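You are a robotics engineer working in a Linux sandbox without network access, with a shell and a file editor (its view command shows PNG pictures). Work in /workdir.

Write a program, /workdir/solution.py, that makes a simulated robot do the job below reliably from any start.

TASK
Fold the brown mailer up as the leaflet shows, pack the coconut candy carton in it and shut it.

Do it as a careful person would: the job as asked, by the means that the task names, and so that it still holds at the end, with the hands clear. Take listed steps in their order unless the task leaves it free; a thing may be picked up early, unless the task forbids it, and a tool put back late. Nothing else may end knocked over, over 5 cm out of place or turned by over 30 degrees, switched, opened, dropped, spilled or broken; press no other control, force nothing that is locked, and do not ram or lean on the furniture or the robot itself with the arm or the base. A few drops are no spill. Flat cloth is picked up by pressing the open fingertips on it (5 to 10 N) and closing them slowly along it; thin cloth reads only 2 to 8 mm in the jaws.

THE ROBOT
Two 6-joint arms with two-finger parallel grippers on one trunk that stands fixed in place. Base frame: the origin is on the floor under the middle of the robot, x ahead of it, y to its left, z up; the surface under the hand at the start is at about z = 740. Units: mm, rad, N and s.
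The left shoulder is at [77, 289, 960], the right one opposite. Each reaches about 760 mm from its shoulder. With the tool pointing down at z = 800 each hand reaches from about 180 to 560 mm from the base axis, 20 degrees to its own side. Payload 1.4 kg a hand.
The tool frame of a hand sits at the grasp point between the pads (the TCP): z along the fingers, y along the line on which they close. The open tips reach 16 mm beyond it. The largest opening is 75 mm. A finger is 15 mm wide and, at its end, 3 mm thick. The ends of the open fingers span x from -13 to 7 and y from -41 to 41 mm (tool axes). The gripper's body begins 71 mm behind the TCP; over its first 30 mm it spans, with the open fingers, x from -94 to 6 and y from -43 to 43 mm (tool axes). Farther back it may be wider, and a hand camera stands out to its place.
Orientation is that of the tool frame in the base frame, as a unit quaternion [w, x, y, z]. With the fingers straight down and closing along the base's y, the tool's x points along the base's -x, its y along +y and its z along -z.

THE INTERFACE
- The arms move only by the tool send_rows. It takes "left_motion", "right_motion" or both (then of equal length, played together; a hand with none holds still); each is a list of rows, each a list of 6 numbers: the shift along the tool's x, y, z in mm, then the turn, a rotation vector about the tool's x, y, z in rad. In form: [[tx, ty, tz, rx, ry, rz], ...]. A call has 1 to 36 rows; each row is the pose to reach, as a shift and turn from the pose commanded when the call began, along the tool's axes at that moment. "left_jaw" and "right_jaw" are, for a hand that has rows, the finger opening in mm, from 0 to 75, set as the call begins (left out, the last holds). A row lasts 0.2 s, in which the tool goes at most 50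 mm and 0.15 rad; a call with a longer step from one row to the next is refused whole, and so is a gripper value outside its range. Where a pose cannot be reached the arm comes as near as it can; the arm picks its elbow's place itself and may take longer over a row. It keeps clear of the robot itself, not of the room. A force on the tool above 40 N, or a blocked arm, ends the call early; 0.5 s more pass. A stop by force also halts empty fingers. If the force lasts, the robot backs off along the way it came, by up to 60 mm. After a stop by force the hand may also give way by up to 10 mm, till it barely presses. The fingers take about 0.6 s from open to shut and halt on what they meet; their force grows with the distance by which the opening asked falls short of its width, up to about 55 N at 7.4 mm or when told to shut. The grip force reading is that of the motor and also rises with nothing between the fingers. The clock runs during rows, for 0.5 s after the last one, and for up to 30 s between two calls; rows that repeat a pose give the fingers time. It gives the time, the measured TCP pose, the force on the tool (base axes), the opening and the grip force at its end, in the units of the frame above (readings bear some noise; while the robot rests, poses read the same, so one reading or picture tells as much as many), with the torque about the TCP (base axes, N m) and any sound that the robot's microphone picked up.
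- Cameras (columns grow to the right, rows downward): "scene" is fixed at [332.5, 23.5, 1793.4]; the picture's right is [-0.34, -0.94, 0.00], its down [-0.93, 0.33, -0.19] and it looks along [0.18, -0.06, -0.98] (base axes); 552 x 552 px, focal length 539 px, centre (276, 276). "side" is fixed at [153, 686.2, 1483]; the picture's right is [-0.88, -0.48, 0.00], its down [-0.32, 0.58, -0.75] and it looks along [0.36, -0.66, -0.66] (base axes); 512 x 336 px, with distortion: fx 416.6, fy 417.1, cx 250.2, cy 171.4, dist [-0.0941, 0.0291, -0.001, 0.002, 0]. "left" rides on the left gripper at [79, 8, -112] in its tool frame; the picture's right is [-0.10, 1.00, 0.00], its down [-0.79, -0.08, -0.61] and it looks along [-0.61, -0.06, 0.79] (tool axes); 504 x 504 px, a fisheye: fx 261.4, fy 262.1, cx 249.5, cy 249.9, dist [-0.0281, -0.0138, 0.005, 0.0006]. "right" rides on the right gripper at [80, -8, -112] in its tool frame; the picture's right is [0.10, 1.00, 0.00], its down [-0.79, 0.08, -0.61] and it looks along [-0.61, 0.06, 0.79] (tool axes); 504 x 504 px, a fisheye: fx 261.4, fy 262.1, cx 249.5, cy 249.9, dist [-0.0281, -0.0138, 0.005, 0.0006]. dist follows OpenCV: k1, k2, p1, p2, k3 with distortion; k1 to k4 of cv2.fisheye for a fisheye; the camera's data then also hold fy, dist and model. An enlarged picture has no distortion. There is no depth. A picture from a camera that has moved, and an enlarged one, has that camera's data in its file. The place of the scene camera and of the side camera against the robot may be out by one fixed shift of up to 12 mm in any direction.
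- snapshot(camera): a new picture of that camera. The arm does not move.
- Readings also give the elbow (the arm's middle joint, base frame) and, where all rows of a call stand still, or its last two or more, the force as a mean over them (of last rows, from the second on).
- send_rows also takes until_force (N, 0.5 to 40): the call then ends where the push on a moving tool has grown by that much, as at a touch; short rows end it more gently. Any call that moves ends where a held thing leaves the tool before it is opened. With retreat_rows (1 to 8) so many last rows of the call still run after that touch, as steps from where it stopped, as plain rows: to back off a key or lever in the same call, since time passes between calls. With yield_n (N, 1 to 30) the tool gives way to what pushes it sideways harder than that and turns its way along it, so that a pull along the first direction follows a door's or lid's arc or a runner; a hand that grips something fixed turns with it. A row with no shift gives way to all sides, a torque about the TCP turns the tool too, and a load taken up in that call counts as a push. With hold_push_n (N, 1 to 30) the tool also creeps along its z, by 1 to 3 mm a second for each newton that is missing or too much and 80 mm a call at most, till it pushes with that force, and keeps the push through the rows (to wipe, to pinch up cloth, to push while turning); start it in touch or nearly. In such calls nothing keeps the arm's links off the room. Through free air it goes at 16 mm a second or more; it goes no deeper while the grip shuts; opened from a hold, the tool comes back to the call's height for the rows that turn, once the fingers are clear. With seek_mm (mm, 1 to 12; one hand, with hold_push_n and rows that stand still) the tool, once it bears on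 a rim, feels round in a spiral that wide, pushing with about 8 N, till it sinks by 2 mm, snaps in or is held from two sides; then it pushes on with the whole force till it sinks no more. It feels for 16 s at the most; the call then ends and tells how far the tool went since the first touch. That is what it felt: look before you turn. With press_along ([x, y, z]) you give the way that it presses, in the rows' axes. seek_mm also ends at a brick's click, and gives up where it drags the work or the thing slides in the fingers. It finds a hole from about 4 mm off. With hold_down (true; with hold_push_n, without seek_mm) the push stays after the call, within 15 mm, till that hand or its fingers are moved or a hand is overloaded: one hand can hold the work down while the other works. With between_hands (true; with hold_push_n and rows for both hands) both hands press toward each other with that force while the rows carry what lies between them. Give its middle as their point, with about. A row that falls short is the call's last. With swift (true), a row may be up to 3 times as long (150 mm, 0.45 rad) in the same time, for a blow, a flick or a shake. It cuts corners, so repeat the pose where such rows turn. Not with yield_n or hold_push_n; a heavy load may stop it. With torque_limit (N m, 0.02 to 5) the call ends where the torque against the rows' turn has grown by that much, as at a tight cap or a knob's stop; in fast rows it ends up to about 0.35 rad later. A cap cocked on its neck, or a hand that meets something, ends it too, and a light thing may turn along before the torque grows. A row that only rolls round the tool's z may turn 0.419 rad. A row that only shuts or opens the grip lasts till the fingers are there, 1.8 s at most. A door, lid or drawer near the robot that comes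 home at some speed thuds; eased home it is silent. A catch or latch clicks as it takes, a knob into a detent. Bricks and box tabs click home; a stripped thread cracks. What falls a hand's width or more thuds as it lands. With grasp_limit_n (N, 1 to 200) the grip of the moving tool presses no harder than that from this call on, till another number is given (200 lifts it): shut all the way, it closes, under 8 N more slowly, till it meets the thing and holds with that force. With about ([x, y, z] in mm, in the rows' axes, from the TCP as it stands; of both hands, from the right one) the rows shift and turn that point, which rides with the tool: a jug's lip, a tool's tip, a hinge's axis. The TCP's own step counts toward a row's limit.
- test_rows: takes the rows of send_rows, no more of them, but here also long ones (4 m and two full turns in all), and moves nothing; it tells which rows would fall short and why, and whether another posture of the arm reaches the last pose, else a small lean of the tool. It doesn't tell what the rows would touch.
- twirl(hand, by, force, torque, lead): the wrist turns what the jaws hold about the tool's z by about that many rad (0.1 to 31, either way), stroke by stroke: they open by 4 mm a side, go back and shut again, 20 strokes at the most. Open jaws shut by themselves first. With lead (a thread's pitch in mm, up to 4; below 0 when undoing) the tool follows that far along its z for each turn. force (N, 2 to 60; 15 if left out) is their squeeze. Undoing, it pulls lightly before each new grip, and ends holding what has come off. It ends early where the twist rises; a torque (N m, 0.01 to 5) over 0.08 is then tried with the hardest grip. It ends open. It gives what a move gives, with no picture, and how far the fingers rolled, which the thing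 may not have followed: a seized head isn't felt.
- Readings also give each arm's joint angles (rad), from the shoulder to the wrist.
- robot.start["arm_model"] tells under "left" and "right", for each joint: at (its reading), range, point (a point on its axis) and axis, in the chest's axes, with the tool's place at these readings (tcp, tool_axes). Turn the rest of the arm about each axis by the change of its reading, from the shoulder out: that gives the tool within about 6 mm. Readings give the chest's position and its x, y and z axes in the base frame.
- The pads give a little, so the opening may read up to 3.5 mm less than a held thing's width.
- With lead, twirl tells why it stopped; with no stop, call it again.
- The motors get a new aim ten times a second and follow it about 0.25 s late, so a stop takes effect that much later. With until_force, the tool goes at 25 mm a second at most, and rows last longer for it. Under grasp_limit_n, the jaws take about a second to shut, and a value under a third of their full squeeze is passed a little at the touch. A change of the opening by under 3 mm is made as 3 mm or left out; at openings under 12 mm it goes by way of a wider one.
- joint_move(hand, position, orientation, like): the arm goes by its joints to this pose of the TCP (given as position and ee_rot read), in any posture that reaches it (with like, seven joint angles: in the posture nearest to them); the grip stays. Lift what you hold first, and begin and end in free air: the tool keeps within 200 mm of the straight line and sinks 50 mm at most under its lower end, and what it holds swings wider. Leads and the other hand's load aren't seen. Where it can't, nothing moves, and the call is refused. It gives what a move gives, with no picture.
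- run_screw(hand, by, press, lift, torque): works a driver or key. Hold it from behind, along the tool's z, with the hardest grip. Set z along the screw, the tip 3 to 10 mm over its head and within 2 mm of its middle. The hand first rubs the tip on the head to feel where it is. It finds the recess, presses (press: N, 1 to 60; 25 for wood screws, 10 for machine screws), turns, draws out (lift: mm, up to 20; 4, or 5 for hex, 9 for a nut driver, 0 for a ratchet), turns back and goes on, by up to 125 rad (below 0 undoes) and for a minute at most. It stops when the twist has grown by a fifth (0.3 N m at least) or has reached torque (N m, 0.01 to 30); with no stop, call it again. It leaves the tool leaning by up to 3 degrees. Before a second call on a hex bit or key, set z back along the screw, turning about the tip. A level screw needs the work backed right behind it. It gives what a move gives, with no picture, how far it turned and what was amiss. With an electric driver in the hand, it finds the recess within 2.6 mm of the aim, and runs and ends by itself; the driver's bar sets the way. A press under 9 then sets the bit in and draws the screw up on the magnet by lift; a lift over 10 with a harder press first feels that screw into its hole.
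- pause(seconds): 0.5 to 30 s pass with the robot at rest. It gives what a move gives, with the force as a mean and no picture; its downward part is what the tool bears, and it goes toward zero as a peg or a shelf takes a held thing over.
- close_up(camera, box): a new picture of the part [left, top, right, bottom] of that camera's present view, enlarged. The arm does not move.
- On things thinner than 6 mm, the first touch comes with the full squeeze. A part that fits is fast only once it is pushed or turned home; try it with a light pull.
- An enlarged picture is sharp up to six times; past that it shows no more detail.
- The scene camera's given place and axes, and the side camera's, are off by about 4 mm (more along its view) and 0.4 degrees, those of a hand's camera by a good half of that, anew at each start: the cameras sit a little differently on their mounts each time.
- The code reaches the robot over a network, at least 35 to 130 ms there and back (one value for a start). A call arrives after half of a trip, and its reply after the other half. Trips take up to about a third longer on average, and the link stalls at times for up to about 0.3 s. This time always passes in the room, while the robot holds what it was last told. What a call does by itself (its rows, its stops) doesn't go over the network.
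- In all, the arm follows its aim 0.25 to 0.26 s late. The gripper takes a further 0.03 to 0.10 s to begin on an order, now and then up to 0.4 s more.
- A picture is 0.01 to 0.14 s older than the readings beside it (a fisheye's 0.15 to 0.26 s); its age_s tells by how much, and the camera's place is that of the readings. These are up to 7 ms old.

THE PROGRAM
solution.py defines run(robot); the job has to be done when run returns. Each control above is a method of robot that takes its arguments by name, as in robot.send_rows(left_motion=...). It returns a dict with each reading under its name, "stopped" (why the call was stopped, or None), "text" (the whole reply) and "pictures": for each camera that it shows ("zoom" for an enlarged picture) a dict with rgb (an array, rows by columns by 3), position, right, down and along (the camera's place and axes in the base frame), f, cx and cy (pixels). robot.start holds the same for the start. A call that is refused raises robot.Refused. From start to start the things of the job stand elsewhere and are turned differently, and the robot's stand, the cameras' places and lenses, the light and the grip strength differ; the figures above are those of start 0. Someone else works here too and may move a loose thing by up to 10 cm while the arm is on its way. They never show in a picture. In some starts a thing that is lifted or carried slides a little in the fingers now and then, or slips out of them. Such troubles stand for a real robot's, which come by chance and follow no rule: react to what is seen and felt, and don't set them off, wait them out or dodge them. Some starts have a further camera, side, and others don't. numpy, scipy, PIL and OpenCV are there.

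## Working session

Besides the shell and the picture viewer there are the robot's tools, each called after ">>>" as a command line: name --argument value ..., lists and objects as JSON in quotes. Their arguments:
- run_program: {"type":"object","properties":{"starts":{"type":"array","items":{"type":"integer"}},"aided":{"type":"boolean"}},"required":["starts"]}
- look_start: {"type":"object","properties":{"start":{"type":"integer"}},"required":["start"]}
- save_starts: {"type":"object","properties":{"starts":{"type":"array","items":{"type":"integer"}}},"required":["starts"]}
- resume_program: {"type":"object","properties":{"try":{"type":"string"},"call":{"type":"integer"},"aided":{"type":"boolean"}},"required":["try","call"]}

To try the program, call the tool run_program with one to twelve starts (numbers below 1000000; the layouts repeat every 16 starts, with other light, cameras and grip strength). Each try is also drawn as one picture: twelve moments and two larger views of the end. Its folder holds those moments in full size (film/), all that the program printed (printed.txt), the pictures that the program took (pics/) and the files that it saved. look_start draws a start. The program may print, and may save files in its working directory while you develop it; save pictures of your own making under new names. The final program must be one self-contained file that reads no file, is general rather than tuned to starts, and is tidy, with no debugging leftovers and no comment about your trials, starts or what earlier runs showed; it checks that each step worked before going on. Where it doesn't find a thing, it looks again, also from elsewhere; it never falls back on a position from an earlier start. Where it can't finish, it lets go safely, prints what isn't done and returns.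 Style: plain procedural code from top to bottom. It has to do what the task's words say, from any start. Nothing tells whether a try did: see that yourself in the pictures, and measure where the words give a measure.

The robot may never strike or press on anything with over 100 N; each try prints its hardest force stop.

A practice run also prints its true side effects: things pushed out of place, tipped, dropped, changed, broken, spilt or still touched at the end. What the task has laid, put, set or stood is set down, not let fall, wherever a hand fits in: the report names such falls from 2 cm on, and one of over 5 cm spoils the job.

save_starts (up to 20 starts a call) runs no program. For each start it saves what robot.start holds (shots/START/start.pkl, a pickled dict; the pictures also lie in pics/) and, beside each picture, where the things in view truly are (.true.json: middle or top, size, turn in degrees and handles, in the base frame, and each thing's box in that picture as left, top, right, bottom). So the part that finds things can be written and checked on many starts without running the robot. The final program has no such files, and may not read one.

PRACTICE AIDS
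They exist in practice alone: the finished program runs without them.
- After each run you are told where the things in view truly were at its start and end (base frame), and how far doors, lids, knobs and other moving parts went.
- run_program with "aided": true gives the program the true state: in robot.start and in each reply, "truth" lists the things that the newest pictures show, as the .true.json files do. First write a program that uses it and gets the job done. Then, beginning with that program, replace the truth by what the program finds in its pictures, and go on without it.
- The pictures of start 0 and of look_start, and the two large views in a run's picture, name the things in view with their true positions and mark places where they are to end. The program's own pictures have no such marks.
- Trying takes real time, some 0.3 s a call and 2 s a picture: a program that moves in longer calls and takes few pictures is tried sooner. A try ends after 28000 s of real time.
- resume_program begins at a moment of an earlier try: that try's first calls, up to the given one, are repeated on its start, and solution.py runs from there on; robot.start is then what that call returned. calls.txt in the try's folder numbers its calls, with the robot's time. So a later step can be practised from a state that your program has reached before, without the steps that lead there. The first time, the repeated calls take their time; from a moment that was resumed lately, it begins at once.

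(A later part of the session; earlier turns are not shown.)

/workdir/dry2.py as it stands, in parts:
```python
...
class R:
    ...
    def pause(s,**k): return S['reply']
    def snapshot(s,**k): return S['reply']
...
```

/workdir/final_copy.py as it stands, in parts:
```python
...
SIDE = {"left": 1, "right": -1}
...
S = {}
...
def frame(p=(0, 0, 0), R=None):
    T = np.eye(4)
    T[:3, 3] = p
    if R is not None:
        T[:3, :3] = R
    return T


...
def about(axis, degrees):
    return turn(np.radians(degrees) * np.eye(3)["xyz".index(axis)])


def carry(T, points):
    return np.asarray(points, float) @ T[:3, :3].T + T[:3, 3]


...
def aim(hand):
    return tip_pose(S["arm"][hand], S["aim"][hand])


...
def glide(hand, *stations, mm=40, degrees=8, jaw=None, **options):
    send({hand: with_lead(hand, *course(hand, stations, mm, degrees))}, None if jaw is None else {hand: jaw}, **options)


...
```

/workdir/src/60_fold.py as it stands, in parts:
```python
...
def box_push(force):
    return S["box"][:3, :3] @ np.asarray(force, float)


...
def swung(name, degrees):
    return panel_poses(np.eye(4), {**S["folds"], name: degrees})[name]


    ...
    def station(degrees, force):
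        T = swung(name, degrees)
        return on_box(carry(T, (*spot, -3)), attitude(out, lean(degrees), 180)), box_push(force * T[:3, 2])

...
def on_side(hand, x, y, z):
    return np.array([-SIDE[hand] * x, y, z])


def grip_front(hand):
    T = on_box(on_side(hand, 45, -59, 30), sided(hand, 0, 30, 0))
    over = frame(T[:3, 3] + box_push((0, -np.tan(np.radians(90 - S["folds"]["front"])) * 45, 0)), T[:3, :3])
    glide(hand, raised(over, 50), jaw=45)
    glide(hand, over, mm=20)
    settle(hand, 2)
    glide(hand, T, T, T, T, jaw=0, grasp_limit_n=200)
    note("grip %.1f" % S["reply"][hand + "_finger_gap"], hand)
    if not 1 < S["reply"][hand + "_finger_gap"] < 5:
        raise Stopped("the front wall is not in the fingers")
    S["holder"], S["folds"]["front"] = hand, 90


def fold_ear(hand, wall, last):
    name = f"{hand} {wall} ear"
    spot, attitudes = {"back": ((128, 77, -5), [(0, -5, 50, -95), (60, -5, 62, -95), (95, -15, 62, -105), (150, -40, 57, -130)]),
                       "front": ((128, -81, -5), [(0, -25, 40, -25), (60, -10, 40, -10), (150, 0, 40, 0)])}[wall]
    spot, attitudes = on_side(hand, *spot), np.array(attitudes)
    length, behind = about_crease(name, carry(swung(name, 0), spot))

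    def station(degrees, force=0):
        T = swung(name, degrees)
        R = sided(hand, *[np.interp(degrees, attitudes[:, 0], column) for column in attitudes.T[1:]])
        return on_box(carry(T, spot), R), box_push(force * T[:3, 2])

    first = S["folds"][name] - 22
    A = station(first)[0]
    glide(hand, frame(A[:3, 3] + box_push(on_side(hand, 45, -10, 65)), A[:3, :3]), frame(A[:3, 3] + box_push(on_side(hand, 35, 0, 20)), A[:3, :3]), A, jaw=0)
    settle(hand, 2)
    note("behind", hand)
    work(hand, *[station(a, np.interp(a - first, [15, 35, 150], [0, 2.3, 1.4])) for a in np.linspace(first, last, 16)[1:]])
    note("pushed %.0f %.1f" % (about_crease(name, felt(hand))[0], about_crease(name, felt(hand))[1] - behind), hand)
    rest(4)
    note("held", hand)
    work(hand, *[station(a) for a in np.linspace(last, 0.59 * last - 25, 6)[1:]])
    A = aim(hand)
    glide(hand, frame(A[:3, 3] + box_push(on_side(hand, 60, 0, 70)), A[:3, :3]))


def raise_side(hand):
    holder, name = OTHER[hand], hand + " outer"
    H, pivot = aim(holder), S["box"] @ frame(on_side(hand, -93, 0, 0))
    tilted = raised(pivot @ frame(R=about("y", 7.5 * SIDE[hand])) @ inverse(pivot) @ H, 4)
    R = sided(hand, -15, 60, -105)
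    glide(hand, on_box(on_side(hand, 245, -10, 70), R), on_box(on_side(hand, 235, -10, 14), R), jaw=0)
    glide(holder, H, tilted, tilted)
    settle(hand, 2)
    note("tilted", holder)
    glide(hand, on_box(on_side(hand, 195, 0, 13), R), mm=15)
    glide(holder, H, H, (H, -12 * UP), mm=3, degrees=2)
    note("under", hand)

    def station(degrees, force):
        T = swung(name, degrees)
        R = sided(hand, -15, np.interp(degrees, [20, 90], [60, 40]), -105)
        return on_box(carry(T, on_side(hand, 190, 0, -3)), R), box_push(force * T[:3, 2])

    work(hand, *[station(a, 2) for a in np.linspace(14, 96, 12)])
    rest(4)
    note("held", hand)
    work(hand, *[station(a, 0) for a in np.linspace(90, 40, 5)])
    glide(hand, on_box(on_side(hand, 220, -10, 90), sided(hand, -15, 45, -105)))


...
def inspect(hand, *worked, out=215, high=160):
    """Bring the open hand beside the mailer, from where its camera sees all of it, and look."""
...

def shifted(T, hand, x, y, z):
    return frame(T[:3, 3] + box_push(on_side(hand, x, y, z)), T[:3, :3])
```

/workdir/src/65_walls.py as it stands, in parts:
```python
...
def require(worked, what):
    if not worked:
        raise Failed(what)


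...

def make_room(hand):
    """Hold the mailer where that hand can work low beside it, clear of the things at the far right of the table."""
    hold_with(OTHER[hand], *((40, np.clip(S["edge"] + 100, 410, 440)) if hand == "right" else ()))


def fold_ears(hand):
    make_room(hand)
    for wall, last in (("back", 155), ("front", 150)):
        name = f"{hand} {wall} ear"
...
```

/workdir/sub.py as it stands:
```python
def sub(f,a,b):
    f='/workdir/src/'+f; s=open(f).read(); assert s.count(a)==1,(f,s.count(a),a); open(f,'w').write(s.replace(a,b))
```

```bash
cd /workdir; cat src/37_mailer.py; cat runs/070_start342/printed.txt; cat runs/070_start346/printed.txt; sed -n 1,3p runs/070_start342/calls.txt | cut -c1-200
```

```text
# ---------------------------------------------------------------- finding the partly folded mailer

NAMES = list(PANELS)
SWEEP = {"front": (0, 100), "back": (0, 100), "lid": (-25, 95), "tuck": (0, 115), "ear": (-30, 110), "outer": (0, 92),
         "top": (0, 100), "inner": (0, 110), "wing": (0, 115)}


def make_chart():
    """A map of the flat blank, one cell a millimetre, that holds each cell's panel number, or -1."""
    chart = np.full((600, 600), -1, np.float32)
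    for k, name in enumerate(NAMES):
        cv2.fillPoly(chart, [np.round((PANELS[name][3][:, ::-1] + 300) * 16).astype(np.int32)], k, shift=4)
    return chart.astype(int)


CHART = make_chart()


def panel_at(points):
    i, j = np.moveaxis(np.clip(np.round(points[..., :2]) + 300, 0, 599).astype(int), -1, 0)
    return CHART[i, j]


def make_marks():
    """Points along the panels' edges, as rows of panel number, point, direction and whether the edge is its crease."""
    marks = []
    for k, (parent, corner, out, outline) in enumerate(PANELS.values()):
        points, ways = along_edges(outline, 6)
        beyond = panel_at(points + 1.4 * ways[:, ::-1] * (1, -1))
        for p, way, other in zip(points, ways, beyond):
            if other < 0 or PANELS[NAMES[other]][0] != NAMES[k]:
                marks.append((k, *p, BOARD / 2, *way, 0, parent is not None and abs((p - corner) @ out) < 0.5))
    return np.array(marks)


def make_faces():
    """Points well inside the panels, as rows of panel number and point."""
    grid = np.mgrid[-204:205:12, -108:280:12, :1].reshape(3, -1).T + BOARD / 2 * UP
    inner = cv2.erode((CHART >= 0).astype(np.uint8), np.ones((9, 9)))[tuple((grid[:, :2] + 300).astype(int).T)] > 0
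    return np.c_[panel_at(grid), grid][inner]


MARKS, FACES = make_marks(), make_faces()


def posed(poses, rows):
    T = poses[rows[:, 0].astype(int)]
    return np.einsum("nij,nj->ni", T[:, :3, :3], rows[:, 1:4]) + T[:, :3, 3]


def pose_stack(box, folds):
    return np.array(list(panel_poses(box, folds).values()))


def behind_mailer(picture, poses, points):
    """Which points the mailer's panels hide from the picture's camera."""
    eye = picture["pose"][:3, 3]
    eyes = np.einsum("kji,kj->ki", poses[:, :3, :3], eye - poses[:, :3, 3])[:, None]
    rays = (points - eye) @ poses[:, :3, :3]
    share = (BOARD / 2 - eyes[..., 2]) / (rays[..., 2] + 1e-9)
    hit = panel_at(eyes + share[..., None] * rays) == np.arange(len(NAMES))[:, None]
    return (hit & (share > 0) & (share < 1 - 2.5 / np.linalg.norm(points - eye, axis=1))).any(0)


def shown_marks(picture, poses, folds):
    """The marks that the picture should show, with their places and directions."""
    bent = np.array([abs(folds.get(name, 0)) > 25 for name in NAMES])
    marks = MARKS[(MARKS[:, 7] == 0) | bent[MARKS[:, 0].astype(int)]]
    points = posed(poses, marks)
    shown = ~behind_mailer(picture, poses, points) & ~behind_arms(picture, points)
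    marks = marks[shown]
    return marks, points[shown], np.einsum("nij,nj->ni", poses[marks[:, 0].astype(int), :3, :3], marks[:, 4:7])


def mailer_score(pictures, box, folds, rough=False):
    """How well the pictures show this mailer: its edges count for it, table that shows through its faces against it."""
    poses, score, count = pose_stack(box, folds), 0, 1
    for picture in pictures:
        _, points, ways = shown_marks(picture, poses, folds)
        green = sample(picture["green"], project(picture, picture["pose"], posed(poses, FACES)))
        score, count = score + edge_votes(picture, points, ways, rough).sum() - 0.5 * green.sum(), count + len(points)
    return score, score / count


def slide_mailer(pictures, box, folds, mm, step, degrees):
    poses, views = pose_stack(box, folds), []
    for picture in pictures:
        _, points, ways = shown_marks(picture, poses, folds)
        views.append((picture, carry(inverse(box), points[::2]), ways[::2] @ box[:3, :3]))
    return slide_edges(box, views, mm, step, degrees, True)[0]


def scan_crease(pictures, box, folds, name):
    low, high = SWEEP[name.split()[-1]]
    options = [dict(folds, **{name: a}) for a in np.arange(low, high + 1, 2.5)]
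    if name == "lid" and folds["lid"] > 30:
        options += [dict(option, tuck=a) for option in options for a in (50, 65)]
    return max(options, key=lambda f: mailer_score(pictures, box, f, True)[0] - 3 * min(1, abs(f[name] - folds[name]) / 20))


def refine_mailer(pictures, box, folds, names):
    """Draw the model's edges onto the nearest edges of the pictures."""
    def model(x):
        return box @ flat_pose(x[0], x[1], x[2] / 2, 0), dict(folds, **{n: folds[n] + a for n, a in zip(names, x[3:])})

    x = np.zeros(3 + len(names))
    for reach in (6, 4, 2.5):
        poses, targets, steps = pose_stack(*model(x)), [], np.arange(-reach, reach + 0.1, 0.5)
        for picture in pictures:
            marks, points, ways = shown_marks(picture, poses, model(x)[1])
            pixels = project(picture, picture["pose"], points)
            way = project(picture, picture["pose"], points + ways) - pixels
            normal = way[:, ::-1] * (-1, 1) / (np.linalg.norm(way, axis=1)[:, None] + 1e-9)
            spots = pixels[:, None] + normal[:, None] * steps[:, None]
            k = np.round(np.arctan2(way[:, 1], way[:, 0]) * 12 / np.pi) % 12 + np.zeros((len(steps), 1))
            clear = ndimage.map_coordinates(edge_maps(picture)[0], [k.T, spots[..., 1], spots[..., 0]], order=1)
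            best = (clear - 0.15 * (steps / reach) ** 2).argmax(1)
            weight = np.clip(clear.max(1) - 0.2, 0, 0.4) * 2.5 * np.minimum(1, 2 * np.linalg.norm(way, axis=1))
            targets.append((picture, marks, pixels + normal * steps[best, None], normal * weight[:, None]))

        def misses(v):
            poses = pose_stack(*model(v))
            return np.concatenate([np.sum((project(p, p["pose"], posed(poses, marks)) - seen) * normal, 1)
                                   for p, marks, seen, normal in targets] + [0.15 * v])

        x = least_squares(misses, x, loss="cauchy", f_scale=reach / 3, max_nfev=5).x
    return model(x)


def fit_mailer(pictures, box, folds, worked, loose, wide=False):
    """The mailer's pose and creases from a guess of them; the worked creases may be anywhere, the loose ones a little off."""
    for picture in pictures:
        picture["green"] = ((redness(picture) < -0.05) & (picture["rgb"].max(-1) > 45)).astype(np.float32)
    if wide:
        box = slide_mailer(pictures, box, folds, 120, 5, range(-30, 31, 5))
    for mm, step, degrees in ((21, 3, range(-8, 9, 2)), (6, 2, range(-2, 3))):
        box = slide_mailer(pictures, box, folds, mm, step, degrees)
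        for name in worked:
            folds = scan_crease(pictures, box, folds, name)
        box, folds = refine_mailer(pictures, box, folds, loose)
    return box, folds, mailer_score(pictures, box, folds)[1]


def see_mailer(hand, *worked):
    """Find the mailer anew with that hand's camera and the scene camera; the named creases have just been worked on."""
    unseen = S["locked"] | {f"{OTHER[hand]} {wall} ear" for wall in ("front", "back")}
    if S["folds"]["back"] > 45:
        worked += ("lid" if "back" in S["locked"] else "back",)
    loose = [n for n in NAMES if n in worked or (n not in unseen and (abs(S["folds"][n]) > 4 or n in ("front", "back", "lid")))]
    for wide in (False, True, True):
        pictures = [p for p in (look(hand), look_closer(carry(S["box"], (0, 50, 30)), 290)) if p]
        box, folds, fit = fit_mailer(pictures, S["box"], S["folds"], loose if wide else list(dict.fromkeys(worked)), loose, wide)
        record(hand, pictures, worked, loose, box, folds, fit)
        if fit > 0.21:
            S["box"], S["folds"] = box, folds
            return
    raise Stopped("the mailer was not seen")
setback: the left back ear would not stay in
setback: the left back ear would not stay in
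setback: the left back ear would not stay in
setback: the left back ear would not stay in
stopped: the left back ear would not stay in
not done: fold the left ears in, stand the left wall up, stand the right wall up, lock the right wall, lock the left wall, pack the carton, fold the tuck, fold the right wing, fold the left wing, shut the lid
setback: the carton slipped out of the fingers
setback: the right back ear would not stay in
setback: the right back ear would not stay in
setback: the right back ear would not stay in
setback: the right back ear would not stay in
stopped: the right back ear would not stay in
not done: fold the right ears in, fold the left ears in, stand the left wall up, stand the right wall up, lock the right wall, lock the left wall, pack the carton, fold the tuck, fold the right wing, fold the left wing, shut the lid
1 1.4 s joint_move
2 2.6 s joint_move
3 3.7 s send_rows
```

```bash
cd /workdir; for s in 342 346; do echo == $s; grep -n pause runs/070_start$s/calls.txt | awk '{printf "%s(%s) ",$1,$2}' | sed 's/[0-9]*://g'; echo; done; sed -n 325,350p runs/070_start342/calls.txt | tr '\n' ';' ; ls runs/070_start346/pics | tail -60 | head -30 | tr '\n' ' '
```

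```text
== 342
7(8.1) 10(12.0) 13(16.4) 16(20.6) 19(28.7) 22(32.8) 26(43.7) 29(47.4) 32(50.7) 35(56.4) 39(66.4) 42(70.8) 52(87.4) 92(168.1) 95(171.4) 98(175.5) 101(179.2) 104(185.3) 107(189.0) 110(192.7) 113(198.8) 116(202.1) 119(205.4) 123(214.8) 126(218.9) 129(222.4) 132(226.1) 135(229.4) 138(233.1) 141(236.3) 144(240.2) 147(243.7) 150(247.6) 157(264.7) 165(274.1) 176(288.4) 180(294.3) 189(308.4) 193(313.9) 198(319.2) 217(348.3) 221(355.0) 234(372.7) 238(380.2) 244(387.8) 251(397.2) 265(416.9) 270(425.4) 282(440.4) 289(453.8) 293(461.0) 301(474.6) 305(480.0) 310(485.8) 325(500.2) 333(514.7) 337(521.6) 345(536.3) 349(543.2) 357(558.4) 361(565.5) 369(580.0) 373(587.3) 381(601.8) 385(608.8) 393(623.4) 397(630.3) 405(645.1) 409(652.2) 417(666.9) 421(673.9) 429(688.5) 433(695.5) 441(710.0) 445(717.3) 453(732.2) 457(739.1) 464(753.3) 468(760.4) 
== 346
7(9.4) 10(13.3) 13(17.8) 16(23.6) 19(27.9) 22(32.1) 26(40.1) 29(44.5) 32(48.5) 35(53.8) 38(59.4) 41(63.7) 50(81.2) 62(108.0) 90(150.0) 154(298.1) 157(301.5) 160(305.4) 163(309.9) 166(313.0) 169(316.1) 172(320.5) 175(324.8) 178(330.1) 181(334.0) 185(342.5) 188(347.4) 191(351.4) 194(354.6) 197(359.2) 200(362.1) 203(366.3) 206(371.6) 209(376.9) 212(380.5) 219(396.4) 227(405.6) 239(420.5) 243(426.6) 252(440.7) 256(446.2) 261(451.7) 278(479.4) 282(486.2) 296(505.1) 300(512.6) 306(520.1) 315(530.8) 329(550.5) 334(558.6) 347(574.2) 355(588.9) 359(595.9) 366(609.8) 370(616.8) 378(631.9) 382(638.6) 390(653.4) 394(660.6) 402(675.5) 406(682.5) 414(697.3) 418(704.3) 426(719.2) 430(726.4) 438(741.3) 442(748.4) 450(763.4) 454(770.3) 462(785.0) 466(792.2) 474(807.1) 478(814.0) 486(828.8) 490(835.5) 
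325 500.2 s pause;326 500.2 s snapshot;327 500.3 s close_up;328 504.3 s send_rows;329 505.0 s send_rows;330 505.8 s send_rows;331 506.5 s send_rows;332 510.1 s send_rows;333 514.7 s pause;334 516.6 s send_rows;335 518.0 s send_rows;336 520.6 s send_rows;337 521.6 s pause;338 521.6 s snapshot;339 521.7 s close_up;340 525.9 s send_rows;341 526.6 s send_rows;342 527.4 s send_rows;343 528.2 s send_rows;344 531.7 s send_rows;345 536.3 s pause;346 538.2 s send_rows;347 539.6 s send_rows;348 542.2 s send_rows;349 543.2 s pause;350 543.3 s snapshot;353_right.json 353_right.png 354_zoom.json 354_zoom.png 373_right.json 373_right.png 374_zoom.json 374_zoom.png 387_right.json 387_right.png 388_zoom.json 388_zoom.png 400_right.json 400_right.png 401_zoom.json 401_zoom.png 411_right.json 411_right.png 412_zoom.json 412_zoom.png 424_right.json 424_right.png 425_zoom.json 425_zoom.png 437_right.json 437_right.png 438_zoom.json 438_zoom.png 449_right.json 449_right.png 
```

```bash
cd /workdir; sed -n 345,367p runs/070_start346/calls.txt | tr '\n' ';'; cat > solution.py <<'E'
import numpy as np
def run(robot):
    r=robot.snapshot(camera='scene')
    for h in('left','right'): print(h,r[h+'_position'],r[h+'_wrist_force'],r[h+'_ee_rot'])
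    for t in r.get('truth',[]):
        if t['name']=='brown mailer': print(t['centre'],t['yaw'],t['tilt'])
        elif 'ear' in t['name'] or 'back wall' in t['name'] or 'front wall' in t['name'] or 'wing' in t['name']: print(t['name'][13:],t.get('now'),t['centre'],end='; ')
    robot.close_up(camera='scene',box=[170,130,400,360])
    for c in ('left','right','side'):
        try: robot.snapshot(camera=c)
        except robot.Refused: pass
E
```

```text
345 572.4 s send_rows;346 573.1 s send_rows;347 574.2 s pause;348 574.2 s snapshot;349 574.2 s close_up;350 578.5 s send_rows;351 579.3 s send_rows;352 580.0 s send_rows;353 580.8 s send_rows;354 584.4 s send_rows;355 588.9 s pause;356 591.1 s send_rows;357 592.2 s send_rows;358 594.9 s send_rows;359 595.9 s pause;360 596.0 s snapshot;361 596.0 s close_up;362 600.2 s send_rows;363 601.0 s send_rows;364 601.7 s send_rows;365 605.3 s send_rows;366 609.8 s pause;367 611.8 s send_rows;
```

>>> resume_program --try "070_start346" --call 364 --aided true

```text
start 346: the program crashed; ended at 602 s after 1 calls; force stops 0; side effects: candy box front is still touched; candy box right back ear is still touched; picture: runs/072_start346/film.png
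truly, at the start (base frame, mm): brown mailer middle [442.0, 178.0, 741.0], turned -78.0 degrees; coconut candy carton middle [654.0, -92.0, 756.0], turned 102.0 degrees; brown mailer inside top [446.0, 179.0, 743.0], turned -78.0 degrees; brown mailer left front ear middle [334.0, 274.0, 741.0], turned to -0.0 degrees (shut 90.0, open 0.0); brown mailer front wall middle [356.0, 160.0, 741.0], turned to 0.0 degrees (shut 90.0, open 0.0); brown mailer left outer wall middle [418.0, 298.0, 741.0], turned to -0.0 degrees (shut 90.0, open 0.0); brown mailer left wall top middle [411.0, 329.0, 741.0], turned to 0.0 degrees (shut 90.0, open 0.0); brown mailer left inner wall middle [405.0, 361.0, 741.0], turned to 0.0 degrees (shut 90.0, open 0.0); cross pin middle [561.0, -304.0, 754.0], turned -90.0 degrees; cross pin middle [561.0, -268.0, 754.0], turned -90.0 degrees; brown mailer left back ear middle [504.0, 309.0, 741.0], turned to 0.0 degrees (shut 90.0, open 0.0); brown mailer right front ear middle [381.0, 47.0, 741.0], turned to -0.0 degrees (shut 90.0, open 0.0); brown mailer back wall middle [529.0, 196.0, 741.0], turned to -0.0 degrees (shut 90.0, open 0.0); cross pin middle [561.0, -232.0, 754.0], turned -90.0 degrees; pin rest middle [560.0, -250.0, 749.0], turned -90.0 degrees; brown mailer right outer wall middle [467.0, 58.0, 741.0], turned to -0.0 degrees (shut 90.0, open 0.0)
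truly, at the end (base frame, mm): brown mailer middle [411.0, 37.0, 743.0], turned -89.0 degrees; coconut candy carton middle [345.0, -432.0, 756.0], turned 0.0 degrees; brown mailer inside top [415.0, 37.0, 744.0], turned -89.0 degrees; brown mailer right back ear middle [494.0, -72.0, 767.0], turned to -37.3 degrees (shut 90.0, open 0.0); brown mailer front wall middle [352.0, 36.0, 770.0], turned to 91.0 degrees (shut 90.0, open 0.0); brown mailer left front ear middle [346.0, 152.0, 769.0], turned to -10.4 degrees (shut 90.0, open 0.0); brown mailer right outer wall middle [413.0, -85.0, 743.0], turned to 0.5 degrees (shut 90.0, open 0.0); brown mailer right wall top middle [413.0, -118.0, 743.0], turned to -0.0 degrees (shut 90.0, open 0.0); brown mailer right lid wing middle [499.0, -65.0, 858.0], turned to 0.1 degrees (shut 90.0, open 0.0); brown mailer right inner wall middle [414.0, -149.0, 744.0], turned to 0.0 degrees (shut 90.0, open 0.0); brown mailer left outer wall middle [409.0, 160.0, 743.0], turned to 0.2 degrees (shut 90.0, open 0.0); cross pin middle [558.0, -198.0, 754.0], turned -89.0 degrees; brown mailer left wall top middle [409.0, 192.0, 743.0], turned to -0.0 degrees (shut 90.0, open 0.0); brown mailer back wall middle [477.0, 38.0, 773.0], turned to 74.8 degrees (shut 90.0, open 0.0); brown mailer left back ear middle [480.0, 154.0, 770.0], turned to -10.4 degrees (shut 90.0, open 0.0); cross pin middle [559.0, -234.0, 754.0], turned -89.0 degrees
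truly, parts that move: brown mailer left front ear turns from 90 (shut) to 0 (open) degrees: -0 at the start, -25.6 to -0 on the way, -10.4 at the end; brown mailer front wall turns from 90 (shut) to 0 (open) degrees: 0 at the start, 0 to 145.6 on the way, 91 at the end; brown mailer left outer wall turns from 90 (shut) to 0 (open) degrees: -0 at the start, -0 to 0.2 on the way, 0.2 at the end; brown mailer left wall top turns from 90 (shut) to 0 (open) degrees: 0 at the start, 0 to 0 on the way, -0 at the end; brown mailer left inner wall turns from 90 (shut) to 0 (open) degrees: 0 at the start, 0 to 0 on the way, 0 at the end; brown mailer left back ear turns from 90 (shut) to 0 (open) degrees: 0 at the start, -25.4 to 0.1 on the way, -10.4 at the end; brown mailer right front ear turns from 90 (shut) to 0 (open) degrees: -0 at the start, -25.6 to 0.1 on the way, -10.4 at the end; brown mailer back wall turns from 90 (shut) to 0 (open) degrees: -0 at the start, -0.3 to 145.5 on the way, 74.8 at the end
Traceback (most recent call last):
  File "solution.py", line 4, in run
    for h in('left','right'): print(h,r[h+'_position'],r[h+'_wrist_force'],r[h+'_ee_rot'])
                                      ~^^^^^^^^^^^^^^^
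KeyError: 'left_position'
```

>>> resume_program --try "070_start342" --call 331 --aided true

```text
start 342: the program crashed; ended at 507 s after 1 calls; force stops 0; side effects: candy box front is still touched; candy box left back ear is still touched; picture: runs/073_start342/film.png
truly, at the start (base frame, mm): brown mailer middle [319.0, 108.0, 741.0], turned -55.0 degrees; coconut candy carton middle [356.0, -225.0, 756.0], turned -119.0 degrees; brown mailer inside top [323.0, 110.0, 743.0], turned -55.0 degrees; brown mailer front wall middle [247.0, 58.0, 741.0], turned to 0.0 degrees (shut 90.0, open 0.0); brown mailer back wall middle [392.0, 158.0, 741.0], turned to -0.0 degrees (shut 90.0, open 0.0); brown mailer left outer wall middle [250.0, 209.0, 741.0], turned to -0.0 degrees (shut 90.0, open 0.0); brown mailer left front ear middle [182.0, 154.0, 741.0], turned to -0.0 degrees (shut 90.0, open 0.0); brown mailer right front ear middle [314.0, -37.0, 741.0], turned to -0.0 degrees (shut 90.0, open 0.0); brown mailer right inner wall middle [425.0, -46.0, 741.0], turned to 0.0 degrees (shut 90.0, open 0.0); brown mailer left back ear middle [325.0, 253.0, 741.0], turned to 0.0 degrees (shut 90.0, open 0.0); brown mailer right outer wall middle [389.0, 7.0, 741.0], turned to -0.0 degrees (shut 90.0, open 0.0); brown mailer left wall top middle [231.0, 235.0, 741.0], turned to 0.0 degrees (shut 90.0, open 0.0); brown mailer right wall top middle [407.0, -19.0, 741.0], turned to 0.0 degrees (shut 90.0, open 0.0); brown mailer right back ear middle [457.0, 62.0, 741.0], turned to 0.0 degrees (shut 90.0, open 0.0); brown mailer left inner wall middle [213.0, 262.0, 741.0], turned to 0.0 degrees (shut 90.0, open 0.0); brown mailer lid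 middle [463.0, 207.0, 741.0], turned to -0.0 degrees (shut 90.0, open 0.0)
truly, at the end (base frame, mm): brown mailer middle [431.0, 2.0, 744.0], turned -90.0 degrees; coconut candy carton middle [343.0, -428.0, 756.0], turned -180.0 degrees; brown mailer inside top [435.0, 2.0, 745.0], turned -90.0 degrees; brown mailer left back ear middle [515.0, 110.0, 768.0], turned to -44.4 degrees (shut 90.0, open 0.0); brown mailer right front ear middle [398.0, -87.0, 769.0], turned to 91.2 degrees (shut 90.0, open 0.0); brown mailer front wall middle [372.0, 2.0, 770.0], turned to 92.3 degrees (shut 90.0, open 0.0); brown mailer left outer wall middle [432.0, 125.0, 744.0], turned to 0.2 degrees (shut 90.0, open 0.0); brown mailer left wall top middle [432.0, 157.0, 744.0], turned to -0.0 degrees (shut 90.0, open 0.0); brown mailer right outer wall middle [431.0, -120.0, 744.0], turned to 0.5 degrees (shut 90.0, open 0.0); brown mailer left lid wing middle [521.0, 105.0, 859.0], turned to 0.0 degrees (shut 90.0, open 0.0); brown mailer left inner wall middle [432.0, 189.0, 744.0], turned to 0.0 degrees (shut 90.0, open 0.0); brown mailer right back ear middle [472.0, -90.0, 779.0], turned to 85.6 degrees (shut 90.0, open 0.0); brown mailer right wall top middle [431.0, -153.0, 744.0], turned to -0.1 degrees (shut 90.0, open 0.0); brown mailer back wall middle [498.0, 2.0, 774.0], turned to 73.0 degrees (shut 90.0, open 0.0); brown mailer right inner wall middle [430.0, -185.0, 745.0], turned to 0.1 degrees (shut 90.0, open 0.0); brown mailer left front ear middle [367.0, 118.0, 769.0], turned to -12.0 degrees (shut 90.0, open 0.0)
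truly, parts that move: brown mailer front wall turns from 90 (shut) to 0 (open) degrees: 0 at the start, 0 to 146.8 on the way, 92.3 at the end; brown mailer back wall turns from 90 (shut) to 0 (open) degrees: -0 at the start, -0.3 to 144.8 on the way, 73 at the end; brown mailer left outer wall turns from 90 (shut) to 0 (open) degrees: -0 at the start, -0 to 0.2 on the way, 0.2 at the end; brown mailer left front ear turns from 90 (shut) to 0 (open) degrees: -0 at the start, -27.9 to -0 on the way, -12 at the end; brown mailer right front ear turns from 90 (shut) to 0 (open) degrees: -0 at the start, -27.9 to 157.9 on the way, 91.2 at the end; brown mailer right inner wall turns from 90 (shut) to 0 (open) degrees: 0 at the start, 0 to 0.2 on the way, 0.1 at the end; brown mailer left back ear turns from 90 (shut) to 0 (open) degrees: 0 at the start, -44.4 to 0 on the way, -44.4 at the end; brown mailer right outer wall turns from 90 (shut) to 0 (open) degrees: -0 at the start, -0 to 0.7 on the way, 0.5 at the end
Traceback (most recent call last):
  File "solution.py", line 4, in run
    for h in('left','right'): print(h,r[h+'_position'],r[h+'_wrist_force'],r[h+'_ee_rot'])
                                      ~^^^^^^^^^^^^^^^
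KeyError: 'left_position'
```

```bash
cd /workdir; cat runs/070_start348/printed.txt; awk '$1>=360 && $1<=470 {printf "%s:%s:%s ",$1,$2,substr($4,1,2)}' runs/070_start348/calls.txt; echo; awk '$1>=394 && $1<=413 {printf "%s:%s:%s ",$1,$2,substr($4,1,2)}' runs/071_start348/calls.txt; cat > solution.py <<'E'
import numpy as np
def run(robot):
    r=robot.pause(seconds=0.5)
    for h in('left','right'): print(h,r[h+'_position'],r[h+'_wrist_force'],r[h+'_finger_gap'])
    robot.close_up(camera='scene',box=[170,130,400,360])
    for c in ('left','right','side'):
        try: robot.snapshot(camera=c)
        except robot.Refused: pass
E
```

```text
setback: the right side wall would not come up
setback: the right side wall would not come up
setback: the right side wall would not come up
done: the mailer is folded, packed and shut
360:589.2:se 361:590.0:se 362:590.9:se 363:591.7:se 364:595.6:se 365:600.2:pa 366:602.2:se 367:603.7:se 368:606.3:se 369:607.5:pa 370:607.7:sn 371:607.9:cl 372:610.7:se 373:611.5:se 374:612.6:se 375:613.4:se 376:617.1:se 377:621.7:pa 378:623.4:se 379:624.6:se 380:626.0:se 381:627.2:pa 382:627.3:sn 383:627.4:cl 384:629.2:se 385:630.4:pa 386:630.5:sn 387:630.6:cl 388:635.1:se 389:636.7:se 390:637.6:se 391:638.8:se 392:640.9:se 393:643.9:se 394:648.5:pa 395:650.2:se 396:651.2:se 397:653.7:se 398:654.8:pa 399:655.0:sn 400:655.1:cl 401:658.0:se 402:659.8:se 403:661.0:pa 404:661.1:sn 405:661.2:cl 406:663.8:se 407:665.0:se 408:666.0:se 409:666.9:se 410:667.7:se 411:669.2:se 412:670.6:se 413:671.4:se 414:672.5:se 415:673.5:se 416:674.6:pa 417:674.8:sn 418:674.9:cl 419:676.3:se 420:677.5:pa 421:677.6:sn 422:677.7:cl 423:682.2:se 424:683.6:se 425:684.5:se 426:685.3:se 427:686.1:se 428:687.4:se 429:689.4:se 430:692.5:se 431:697.1:pa 432:698.7:se 433:699.8:se 434:702.2:se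 435:703.4:pa 436:703.5:sn 437:703.6:cl 438:705.4:se 439:706.5:pa 440:706.6:sn 441:706.8:cl 442:711.3:se 443:713.0:se 444:713.8:se 445:715.0:se 446:717.1:se 447:720.1:se 448:724.8:pa 449:726.4:se 450:727.5:se 451:729.9:se 452:731.0:pa 453:731.2:sn 454:731.3:cl 455:733.0:se 456:734.1:pa 457:734.2:sn 458:734.4:cl 459:737.9:se 460:738.7:se 461:739.6:se 462:740.4:se 463:744.1:se 464:748.7:pa 465:750.4:se 466:751.6:se 467:753.2:se 468:754.4:pa 469:754.5:sn 470:754.6:cl 
394:646.4:cl 395:647.9:se 396:649.1:pa 397:649.2:sn 398:649.3:cl 399:653.8:se 400:655.2:se 401:656.1:se 402:656.9:se 403:657.8:se 404:659.0:se 405:661.0:se 406:664.1:se 407:668.7:pa 408:670.4:se 409:671.4:se 410:673.9:se 411:675.0:pa 412:675.1:sn 413:675.2:cl 
```

>>> resume_program --try "070_start348" --call 428 --aided true

```text
start 348: the program ran to its end; ended at 689 s after 5 calls; force stops 0; side effects: candy box front is still touched; picture: runs/074_start348/film.png
truly, at the start (base frame, mm): brown mailer middle [287.0, 41.0, 741.0], turned -82.0 degrees; coconut candy carton middle [444.0, -179.0, 756.0], turned 9.0 degrees; brown mailer inside top [291.0, 42.0, 743.0], turned -82.0 degrees; brown mailer right inner wall middle [312.0, -143.0, 741.0], turned to 0.0 degrees (shut 90.0, open 0.0); brown mailer right wall top middle [308.0, -112.0, 741.0], turned to 0.0 degrees (shut 90.0, open 0.0); brown mailer left outer wall middle [270.0, 163.0, 741.0], turned to -0.0 degrees (shut 90.0, open 0.0); brown mailer right outer wall middle [303.0, -80.0, 741.0], turned to -0.0 degrees (shut 90.0, open 0.0); brown mailer left back ear middle [357.0, 168.0, 741.0], turned to 0.0 degrees (shut 90.0, open 0.0); brown mailer left wall top middle [266.0, 195.0, 741.0], turned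 to 0.0 degrees (shut 90.0, open 0.0); brown mailer right front ear middle [217.0, -85.0, 741.0], turned to -0.0 degrees (shut 90.0, open 0.0); brown mailer left inner wall middle [261.0, 226.0, 741.0], turned to 0.0 degrees (shut 90.0, open 0.0); brown mailer back wall middle [374.0, 53.0, 741.0], turned to -0.0 degrees (shut 90.0, open 0.0); brown mailer right back ear middle [388.0, -62.0, 741.0], turned to 0.0 degrees (shut 90.0, open 0.0); brown mailer left front ear middle [185.0, 145.0, 741.0], turned to -0.0 degrees (shut 90.0, open 0.0); brown mailer left lid wing middle [447.0, 168.0, 741.0], turned to 0.0 degrees (shut 90.0, open 0.0); brown mailer front wall middle [200.0, 30.0, 741.0], turned to -0.0 degrees (shut 90.0, open 0.0)
truly, at the end (base frame, mm): brown mailer middle [410.0, 47.0, 754.0], turned -89.0 degrees; brown mailer inside top [414.0, 47.0, 756.0], turned -89.0 degrees; brown mailer right inner wall middle [413.0, -139.0, 776.0], turned to 0.0 degrees (shut 90.0, open 0.0); brown mailer left front ear middle [376.0, 139.0, 773.0], turned to 90.5 degrees (shut 90.0, open 0.0); brown mailer front wall middle [351.0, 49.0, 785.0], turned to 88.0 degrees (shut 90.0, open 0.0); brown mailer right wall top middle [412.0, -107.0, 773.0], turned to 0.1 degrees (shut 90.0, open 0.0); brown mailer left outer wall middle [409.0, 161.0, 762.0], turned to 47.3 degrees (shut 90.0, open 0.0); brown mailer right outer wall middle [412.0, -75.0, 769.0], turned to 0.3 degrees (shut 90.0, open 0.0); brown mailer left wall top middle [410.0, 186.0, 784.0], turned to 1.3 degrees (shut 90.0, open 0.0); brown mailer left back ear middle [455.0, 141.0, 777.0], turned to 88.0 degrees (shut 90.0, open 0.0); brown mailer left inner wall middle [410.0, 209.0, 805.0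], turned to 1.3 degrees (shut 90.0, open 0.0); brown mailer right front ear middle [378.0, -45.0, 795.0], turned to 79.0 degrees (shut 90.0, open 0.0); brown mailer back wall middle [481.0, 50.0, 779.0], turned to 68.8 degrees (shut 90.0, open 0.0); brown mailer right back ear middle [457.0, -41.0, 798.0], turned to 84.1 degrees (shut 90.0, open 0.0); brown mailer left lid wing middle [514.0, 163.0, 847.0], turned to 0.0 degrees (shut 90.0, open 0.0); brown mailer lid middle [515.0, 60.0, 857.0], turned to -0.9 degrees (shut 90.0, open 0.0)
truly, parts that move: brown mailer right inner wall turns from 90 (shut) to 0 (open) degrees: 0 at the start, 0 to 0 on the way, 0 at the end; brown mailer right wall top turns from 90 (shut) to 0 (open) degrees: 0 at the start, 0 to 0.1 on the way, 0.1 at the end; brown mailer left outer wall turns from 90 (shut) to 0 (open) degrees: -0 at the start, -0 to 89.2 on the way, 47.3 at the end; brown mailer right outer wall turns from 90 (shut) to 0 (open) degrees: -0 at the start, -0 to 5.3 on the way, 0.3 at the end; brown mailer left back ear turns from 90 (shut) to 0 (open) degrees: 0 at the start, -19.6 to 152.3 on the way, 88 at the end; brown mailer left wall top turns from 90 (shut) to 0 (open) degrees: 0 at the start, 0 to 7.4 on the way, 1.3 at the end; brown mailer right front ear turns from 90 (shut) to 0 (open) degrees: -0 at the start, -27.9 to 156.3 on the way, 79 at the end; brown mailer left inner wall turns from 90 (shut) to 0 (open) degrees: 0 at the start, 0 to 6.6 on the way, 1.3 at the end
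left [350.9, 104.5, 792.5] [3.4, -1.3, -2.6] 2.2
right [412.1, -169.4, 764.8] [2.8, -2.1, 0.2] 0.0
```

```bash
cd /workdir; cat pw.py | head -30; ls runs/070_start348/pics | sort -n | awk -F_ '$1>=400 && $1<=560' | grep png | tr '\n' ' '
```

```text
import sys,glob,cv2,numpy as np
from PIL import Image
ims=[]
for spec in sys.argv[3:]:
    run,sl=spec.split('@'); fs=sorted(glob.glob('/workdir/runs/%s/pics/*.png'%run))
    for f in eval('fs[%s]'%sl) if ':' in sl else [f for f in fs if f.split('/')[-1][:3] in sl.split(',')]:
        i=np.array(Image.open(f).convert('RGB')); H,W=i.shape[:2]
        i=i[H//8:7*H//8,W//8:7*W//8] if 'zoom' in f else i[30:350,92:412]
        i=cv2.resize(i,(int(sys.argv[2]),)*2,interpolation=cv2.INTER_AREA); cv2.putText(i,run[-3:]+' '+f.split('/')[-1][:-4],(4,16),0,.55,(255,255,0),2); ims.append(i)
n=int(sys.argv[1]); ims+=[ims[0]*0]*(-len(ims)%n)
Image.fromarray(np.vstack([np.hstack(ims[k:k+n]) for k in range(0,len(ims),n)])).save('/workdir/v/a.png')
410_left.png 411_zoom.png 423_left.png 424_zoom.png 427_left.png 428_zoom.png 441_left.png 442_zoom.png 446_right.png 447_zoom.png 459_right.png 460_zoom.png 463_right.png 464_zoom.png 479_right.png 480_zoom.png 483_right.png 484_zoom.png 497_right.png 498_zoom.png 501_right.png 502_zoom.png 513_right.png 514_zoom.png 529_right.png 530_zoom.png 533_right.png 534_zoom.png 547_right.png 548_zoom.png 556_right.png 557_zoom.png 
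```

>>> resume_program --try "070_start348" --call 431 --aided true

```text
start 348: the program ran to its end; ended at 699 s after 5 calls; force stops 0; side effects: candy box front is still touched; picture: runs/075_start348/film.png
truly, at the start (base frame, mm): brown mailer middle [287.0, 41.0, 741.0], turned -82.0 degrees; coconut candy carton middle [444.0, -179.0, 756.0], turned 9.0 degrees; brown mailer inside top [291.0, 42.0, 743.0], turned -82.0 degrees; brown mailer right inner wall middle [312.0, -143.0, 741.0], turned to 0.0 degrees (shut 90.0, open 0.0); brown mailer right wall top middle [308.0, -112.0, 741.0], turned to 0.0 degrees (shut 90.0, open 0.0); brown mailer left outer wall middle [270.0, 163.0, 741.0], turned to -0.0 degrees (shut 90.0, open 0.0); brown mailer right outer wall middle [303.0, -80.0, 741.0], turned to -0.0 degrees (shut 90.0, open 0.0); brown mailer left back ear middle [357.0, 168.0, 741.0], turned to 0.0 degrees (shut 90.0, open 0.0); brown mailer left wall top middle [266.0, 195.0, 741.0], turned to 0.0 degrees (shut 90.0, open 0.0); brown mailer right front ear middle [217.0, -85.0, 741.0], turned to -0.0 degrees (shut 90.0, open 0.0); brown mailer left inner wall middle [261.0, 226.0, 741.0], turned to 0.0 degrees (shut 90.0, open 0.0); brown mailer back wall middle [374.0, 53.0, 741.0], turned to -0.0 degrees (shut 90.0, open 0.0); brown mailer right back ear middle [388.0, -62.0, 741.0], turned to 0.0 degrees (shut 90.0, open 0.0); brown mailer left front ear middle [185.0, 145.0, 741.0], turned to -0.0 degrees (shut 90.0, open 0.0); brown mailer left lid wing middle [447.0, 168.0, 741.0], turned to 0.0 degrees (shut 90.0, open 0.0); brown mailer front wall middle [200.0, 30.0, 741.0], turned to -0.0 degrees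 (shut 90.0, open 0.0)
truly, at the end (base frame, mm): brown mailer middle [410.0, 44.0, 741.0], turned -89.0 degrees; coconut candy carton middle [353.0, -430.0, 756.0], turned 1.0 degrees; brown mailer inside top [414.0, 44.0, 743.0], turned -89.0 degrees; brown mailer left front ear middle [376.0, 133.0, 769.0], turned to 90.5 degrees (shut 90.0, open 0.0); brown mailer front wall middle [351.0, 43.0, 770.0], turned to 89.9 degrees (shut 90.0, open 0.0); brown mailer left outer wall middle [408.0, 157.0, 763.0], turned to 47.3 degrees (shut 90.0, open 0.0); brown mailer right back ear middle [456.0, -48.0, 777.0], turned to 84.1 degrees (shut 90.0, open 0.0); brown mailer right front ear middle [378.0, -51.0, 769.0], turned to 80.6 degrees (shut 90.0, open 0.0); brown mailer left wall top middle [408.0, 179.0, 787.0], turned to 1.3 degrees (shut 90.0, open 0.0); brown mailer right lid wing middle [513.0, -59.0, 850.0], turned to 0.1 degrees (shut 90.0, open 0.0); brown mailer left back ear middle [453.0, 135.0, 777.0], turned to 88.0 degrees (shut 90.0, open 0.0); brown mailer right outer wall middle [411.0, -79.0, 744.0], turned to 4.8 degrees (shut 90.0, open 0.0); brown mailer left inner wall middle [408.0, 199.0, 811.0], turned to 1.3 degrees (shut 90.0, open 0.0); brown mailer right wall top middle [412.0, -111.0, 748.0], turned to 20.7 degrees (shut 90.0, open 0.0); brown mailer right inner wall middle [412.0, -140.0, 761.0], turned to -1.1 degrees (shut 90.0, open 0.0); brown mailer back wall middle [479.0, 44.0, 769.0], turned to 69.0 degrees (shut 90.0, open 0.0)
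truly, parts that move: brown mailer right inner wall turns from 90 (shut) to 0 (open) degrees: 0 at the start, -1.1 to 3.9 on the way, -1.1 at the end; brown mailer right wall top turns from 90 (shut) to 0 (open) degrees: 0 at the start, 0 to 20.7 on the way, 20.7 at the end; brown mailer left outer wall turns from 90 (shut) to 0 (open) degrees: -0 at the start, -0 to 47.3 on the way, 47.3 at the end; brown mailer right outer wall turns from 90 (shut) to 0 (open) degrees: -0 at the start, -0 to 9.1 on the way, 4.8 at the end; brown mailer left back ear turns from 90 (shut) to 0 (open) degrees: 0 at the start, 0 to 88 on the way, 88 at the end; brown mailer left wall top turns from 90 (shut) to 0 (open) degrees: 0 at the start, 0 to 1.3 on the way, 1.3 at the end; brown mailer right front ear turns from 90 (shut) to 0 (open) degrees: -0 at the start, -0 to 80.6 on the way, 80.6 at the end; brown mailer left inner wall turns from 90 (shut) to 0 (open) degrees: 0 at the start, 0 to 1.3 on the way, 1.3 at the end
left [348.3, 96.8, 782.9] [-3.0, 3.4, 9.8] 2.2
right [411.1, -47.7, 857.4] [-3.9, -2.1, 1.6] 0.0
```

```bash
cd /workdir; python - <<'E'
from sub import sub
sub('60_fold.py','''    first = S["folds"][name] - 22
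    A = station(first)[0]
    glide(hand, frame(A[:3, 3] + box_push(on_side(hand, 45, -10, 65)), A[:3, :3]), frame(A[:3, 3] + box_push(on_side(hand, 35, 0, 20)), A[:3, :3]), A, jaw=0)
''','''    # An ear that is not creased yet leans outward, and bends further out if the fingers meet its end: they pass behind it.
    now = S["folds"][name] if S["folds"][name] > 20 else min(S["folds"][name], -10)
    first = now - 22
    A, corner = station(first)[0], carry(swung(name, now), on_side(hand, 144, 115, 0))
    wide = max(0, corner[1] + 20 - carry(swung(name, first), spot)[1]) if wall == "back" else 0
    glide(hand, *[shifted(A, hand, *v) for v in ((45, wide - 10, 65), (35, wide, 20), (0, 0.7 * wide, 0))], A, jaw=0)
''')
sub('60_fold.py','''    A = aim(hand)
    glide(hand, frame(A[:3, 3] + box_push(on_side(hand, 60, 0, 70)), A[:3, :3]))
''','''    glide(hand, shifted(aim(hand), hand, 60, 0, 70))
''')
sub('60_fold.py','def raise_side(hand):\n','def raise_side(hand, tilt):\n    """The holding hand tilts the mailer, so that the other gets under the side wall and pushes it up."""\n')
sub('60_fold.py','about("y", 7.5 * SIDE[hand])','about("y", tilt * SIDE[hand])')
sub('60_fold.py','''

def shifted(T, hand, x, y, z):
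    return frame(T[:3, 3] + box_push(on_side(hand, x, y, z)), T[:3, :3])
''','')
sub('60_fold.py','''def grip_front(hand):''','''def shifted(T, hand, x, y, z):
    return frame(T[:3, 3] + box_push(on_side(hand, x, y, z)), T[:3, :3])


def grip_front(hand):''')
sub('37_mailer.py','"ear": (-30, 110)','"ear": (-55, 110)')
sub('65_walls.py','''    make_room(hand)
    inspect(hand, f"{hand} front ear", f"{hand} back ear", hand + " outer")
    if S["folds"][hand + " outer"] < 35:
        fold_ears(hand)
        raise_side(hand)
        inspect(hand, hand + " outer")
        require(S["folds"][hand + " outer"] >= 35, f"the {hand} side wall would not come up")
''','''    outer, ear = hand + " outer", hand + " front ear"
    make_room(hand)
    inspect(hand, ear, hand + " back ear", outer)
    for again in (False, True):
        if S["folds"][outer] < 35:
            fold_ears(hand)
            if again or S["folds"][ear] < 88:
                # A front ear that stands out over the side wall jams it.
                fold_ear(hand, "front", 152)
                inspect(hand, ear)
            raise_side(hand, 9.5 if again else 7.5)
            inspect(hand, outer)
    require(S["folds"][outer] >= 35, f"the {hand} side wall would not come up")
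''')
E
grep -n "raise_side\|fold_ear" dry2.py sw.py t4.py | head; tail -5 src/60_fold.py; ./mk.sh '071_start322/s7.pkl' 11
```

```text
dry2.py:39:            free=not any(k in who for k in('push_over','fold_ear:','raise_side','roll_side','pinch_side','move_box','fold_tuck','lower_lid','fold_wing','slide_blank'))
dry2.py:58:    if 'fold_ears' in who: S['folds']['back']=71
dry2.py:67:  for step,*a in [(loosen_front,),(fold_back,),(fold_front,),(fold_ears,'right'),(fold_ears,'left'),(stand_side,'left'),(stand_side,'right'),(lock_side,'right'),(lock_side,'left'),(pack_carton,),(fold_tuck,),(fold_wing,'right'),(fold_wing,'left'),(shut_lid,),(step_aside,*HANDS)]:
sw.py:16:for step,*a in [(loosen_front,),(fold_back,),(fold_front,),(fold_ears,'right'),(fold_ears,'left'),(stand_side,'left'),(stand_side,'right'),(lock_side,'right'),(lock_side,'left'),(pack_carton,),(fold_tuck,),(fold_wing,'right'),(fold_wing,'left'),(shut_lid,),(step_aside,*HANDS)]: step(*a)

    first = S["folds"]["back"] - 10
    glide(hand, raised(station(first + 15, 75)[0], 25), station(first, 50), station(first), jaw=0)
    glide(hand, station(first + 10, 0, 0.3), station(94, 0, 0.8), mm=10)
    glide(hand, station(70), station(70, 50), raised(station(90, 80)[0], 25))
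```

>>> resume_program --try "071_start322" --call 319 --aided true

```text
start 322: the program ran to its end; ended at 761 s after 155 calls; force stops 0; side effects: none; picture: runs/076_start322/film.png
truly, at the start (base frame, mm): brown mailer middle [447.0, 73.0, 741.0], turned -14.0 degrees; coconut candy carton middle [507.0, -212.0, 756.0], turned -21.0 degrees; brown mailer inside top [447.0, 77.0, 743.0], turned -14.0 degrees; cross pin middle [611.0, -454.0, 754.0], turned -90.0 degrees; brown mailer left lid wing middle [388.0, 268.0, 741.0], turned to 0.0 degrees (shut 90.0, open 0.0); cross pin middle [611.0, -418.0, 754.0], turned -90.0 degrees; brown mailer tuck flap middle [508.0, 323.0, 741.0], turned to -0.0 degrees (shut 90.0, open 0.0); cross pin middle [611.0, -382.0, 754.0], turned -90.0 degrees; pin rest middle [610.0, -400.0, 749.0], turned -90.0 degrees; cross pin middle [611.0, -346.0, 754.0], turned -90.0 degrees; brown mailer lid middle [488.0, 243.0, 741.0], turned to -0.0 degrees (shut 90.0, open 0.0); brown mailer left back ear middle [354.0, 185.0, 741.0], turned to 0.0 degrees (shut 90.0, open 0.0); press spindle middle [715.0, -445.0, 788.0], turned 0.0 degrees; cross beam middle [715.0, -530.0, 756.0], turned 0.0 degrees; brown mailer back wall middle [468.0, 159.0, 741.0], turned to -0.0 degrees (shut 90.0, open 0.0)
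truly, at the end (base frame, mm): brown mailer middle [416.0, 54.0, 741.0], turned -88.0 degrees; coconut candy carton middle [428.0, -417.0, 756.0], turned 2.0 degrees; brown mailer inside top [420.0, 54.0, 743.0], turned -88.0 degrees; brown mailer left inner wall middle [410.0, 209.0, 811.0], turned to 1.3 degrees (shut 90.0, open 0.0); brown mailer left wall top middle [411.0, 189.0, 787.0], turned to 1.2 degrees (shut 90.0, open 0.0); brown mailer left front ear middle [377.0, 145.0, 772.0], turned to 83.3 degrees (shut 90.0, open 0.0); brown mailer left outer wall middle [412.0, 167.0, 763.0], turned to 47.3 degrees (shut 90.0, open 0.0); brown mailer right inner wall middle [422.0, -99.0, 813.0], turned to 1.4 degrees (shut 90.0, open 0.0); brown mailer left lid wing middle [509.0, 161.0, 852.0], turned to 0.0 degrees (shut 90.0, open 0.0); cross pin middle [611.0, -382.0, 754.0], turned -90.0 degrees; cross pin middle [611.0, -418.0, 754.0], turned -90.0 degrees; cross pin middle [611.0, -346.0, 754.0], turned -90.0 degrees; cross pin middle [611.0, -454.0, 754.0], turned -90.0 degrees; brown mailer left back ear middle [456.0, 147.0, 776.0], turned to 86.2 degrees (shut 90.0, open 0.0); brown mailer right wall top middle [421.0, -80.0, 788.0], turned to 1.3 degrees (shut 90.0, open 0.0); pin rest middle [610.0, -400.0, 749.0], turned -90.0 degrees
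truly, parts that move: brown mailer left lid wing turns from 90 (shut) to 0 (open) degrees: 0 at the start, 0 to 0 on the way, 0 at the end; brown mailer tuck flap turns from 90 (shut) to 0 (open) degrees: -0 at the start, -1.2 to 3.4 on the way, -1.1 at the end; brown mailer lid turns from 90 (shut) to 0 (open) degrees: -0 at the start, -6.4 to 10.4 on the way, -0.9 at the end; brown mailer left back ear turns from 90 (shut) to 0 (open) degrees: 0 at the start, -24.8 to 149.4 on the way, 86.2 at the end; brown mailer back wall turns from 90 (shut) to 0 (open) degrees: -0 at the start, -0.3 to 145.2 on the way, 71.6 at the end; brown mailer left inner wall turns from 90 (shut) to 0 (open) degrees: -0 at the start, -0 to 6.2 on the way, 1.3 at the end; brown mailer left wall top turns from 90 (shut) to 0 (open) degrees: -0 at the start, -0 to 7.1 on the way, 1.2 at the end; brown mailer left outer wall turns from 90 (shut) to 0 (open) degrees: -0 at the start, -0 to 89.6 on the way, 47.3 at the end
stopped: stopped
not done: lock the right wall, lock the left wall, pack the carton, fold the tuck, fold the right wing, fold the left wing, shut the lid
```

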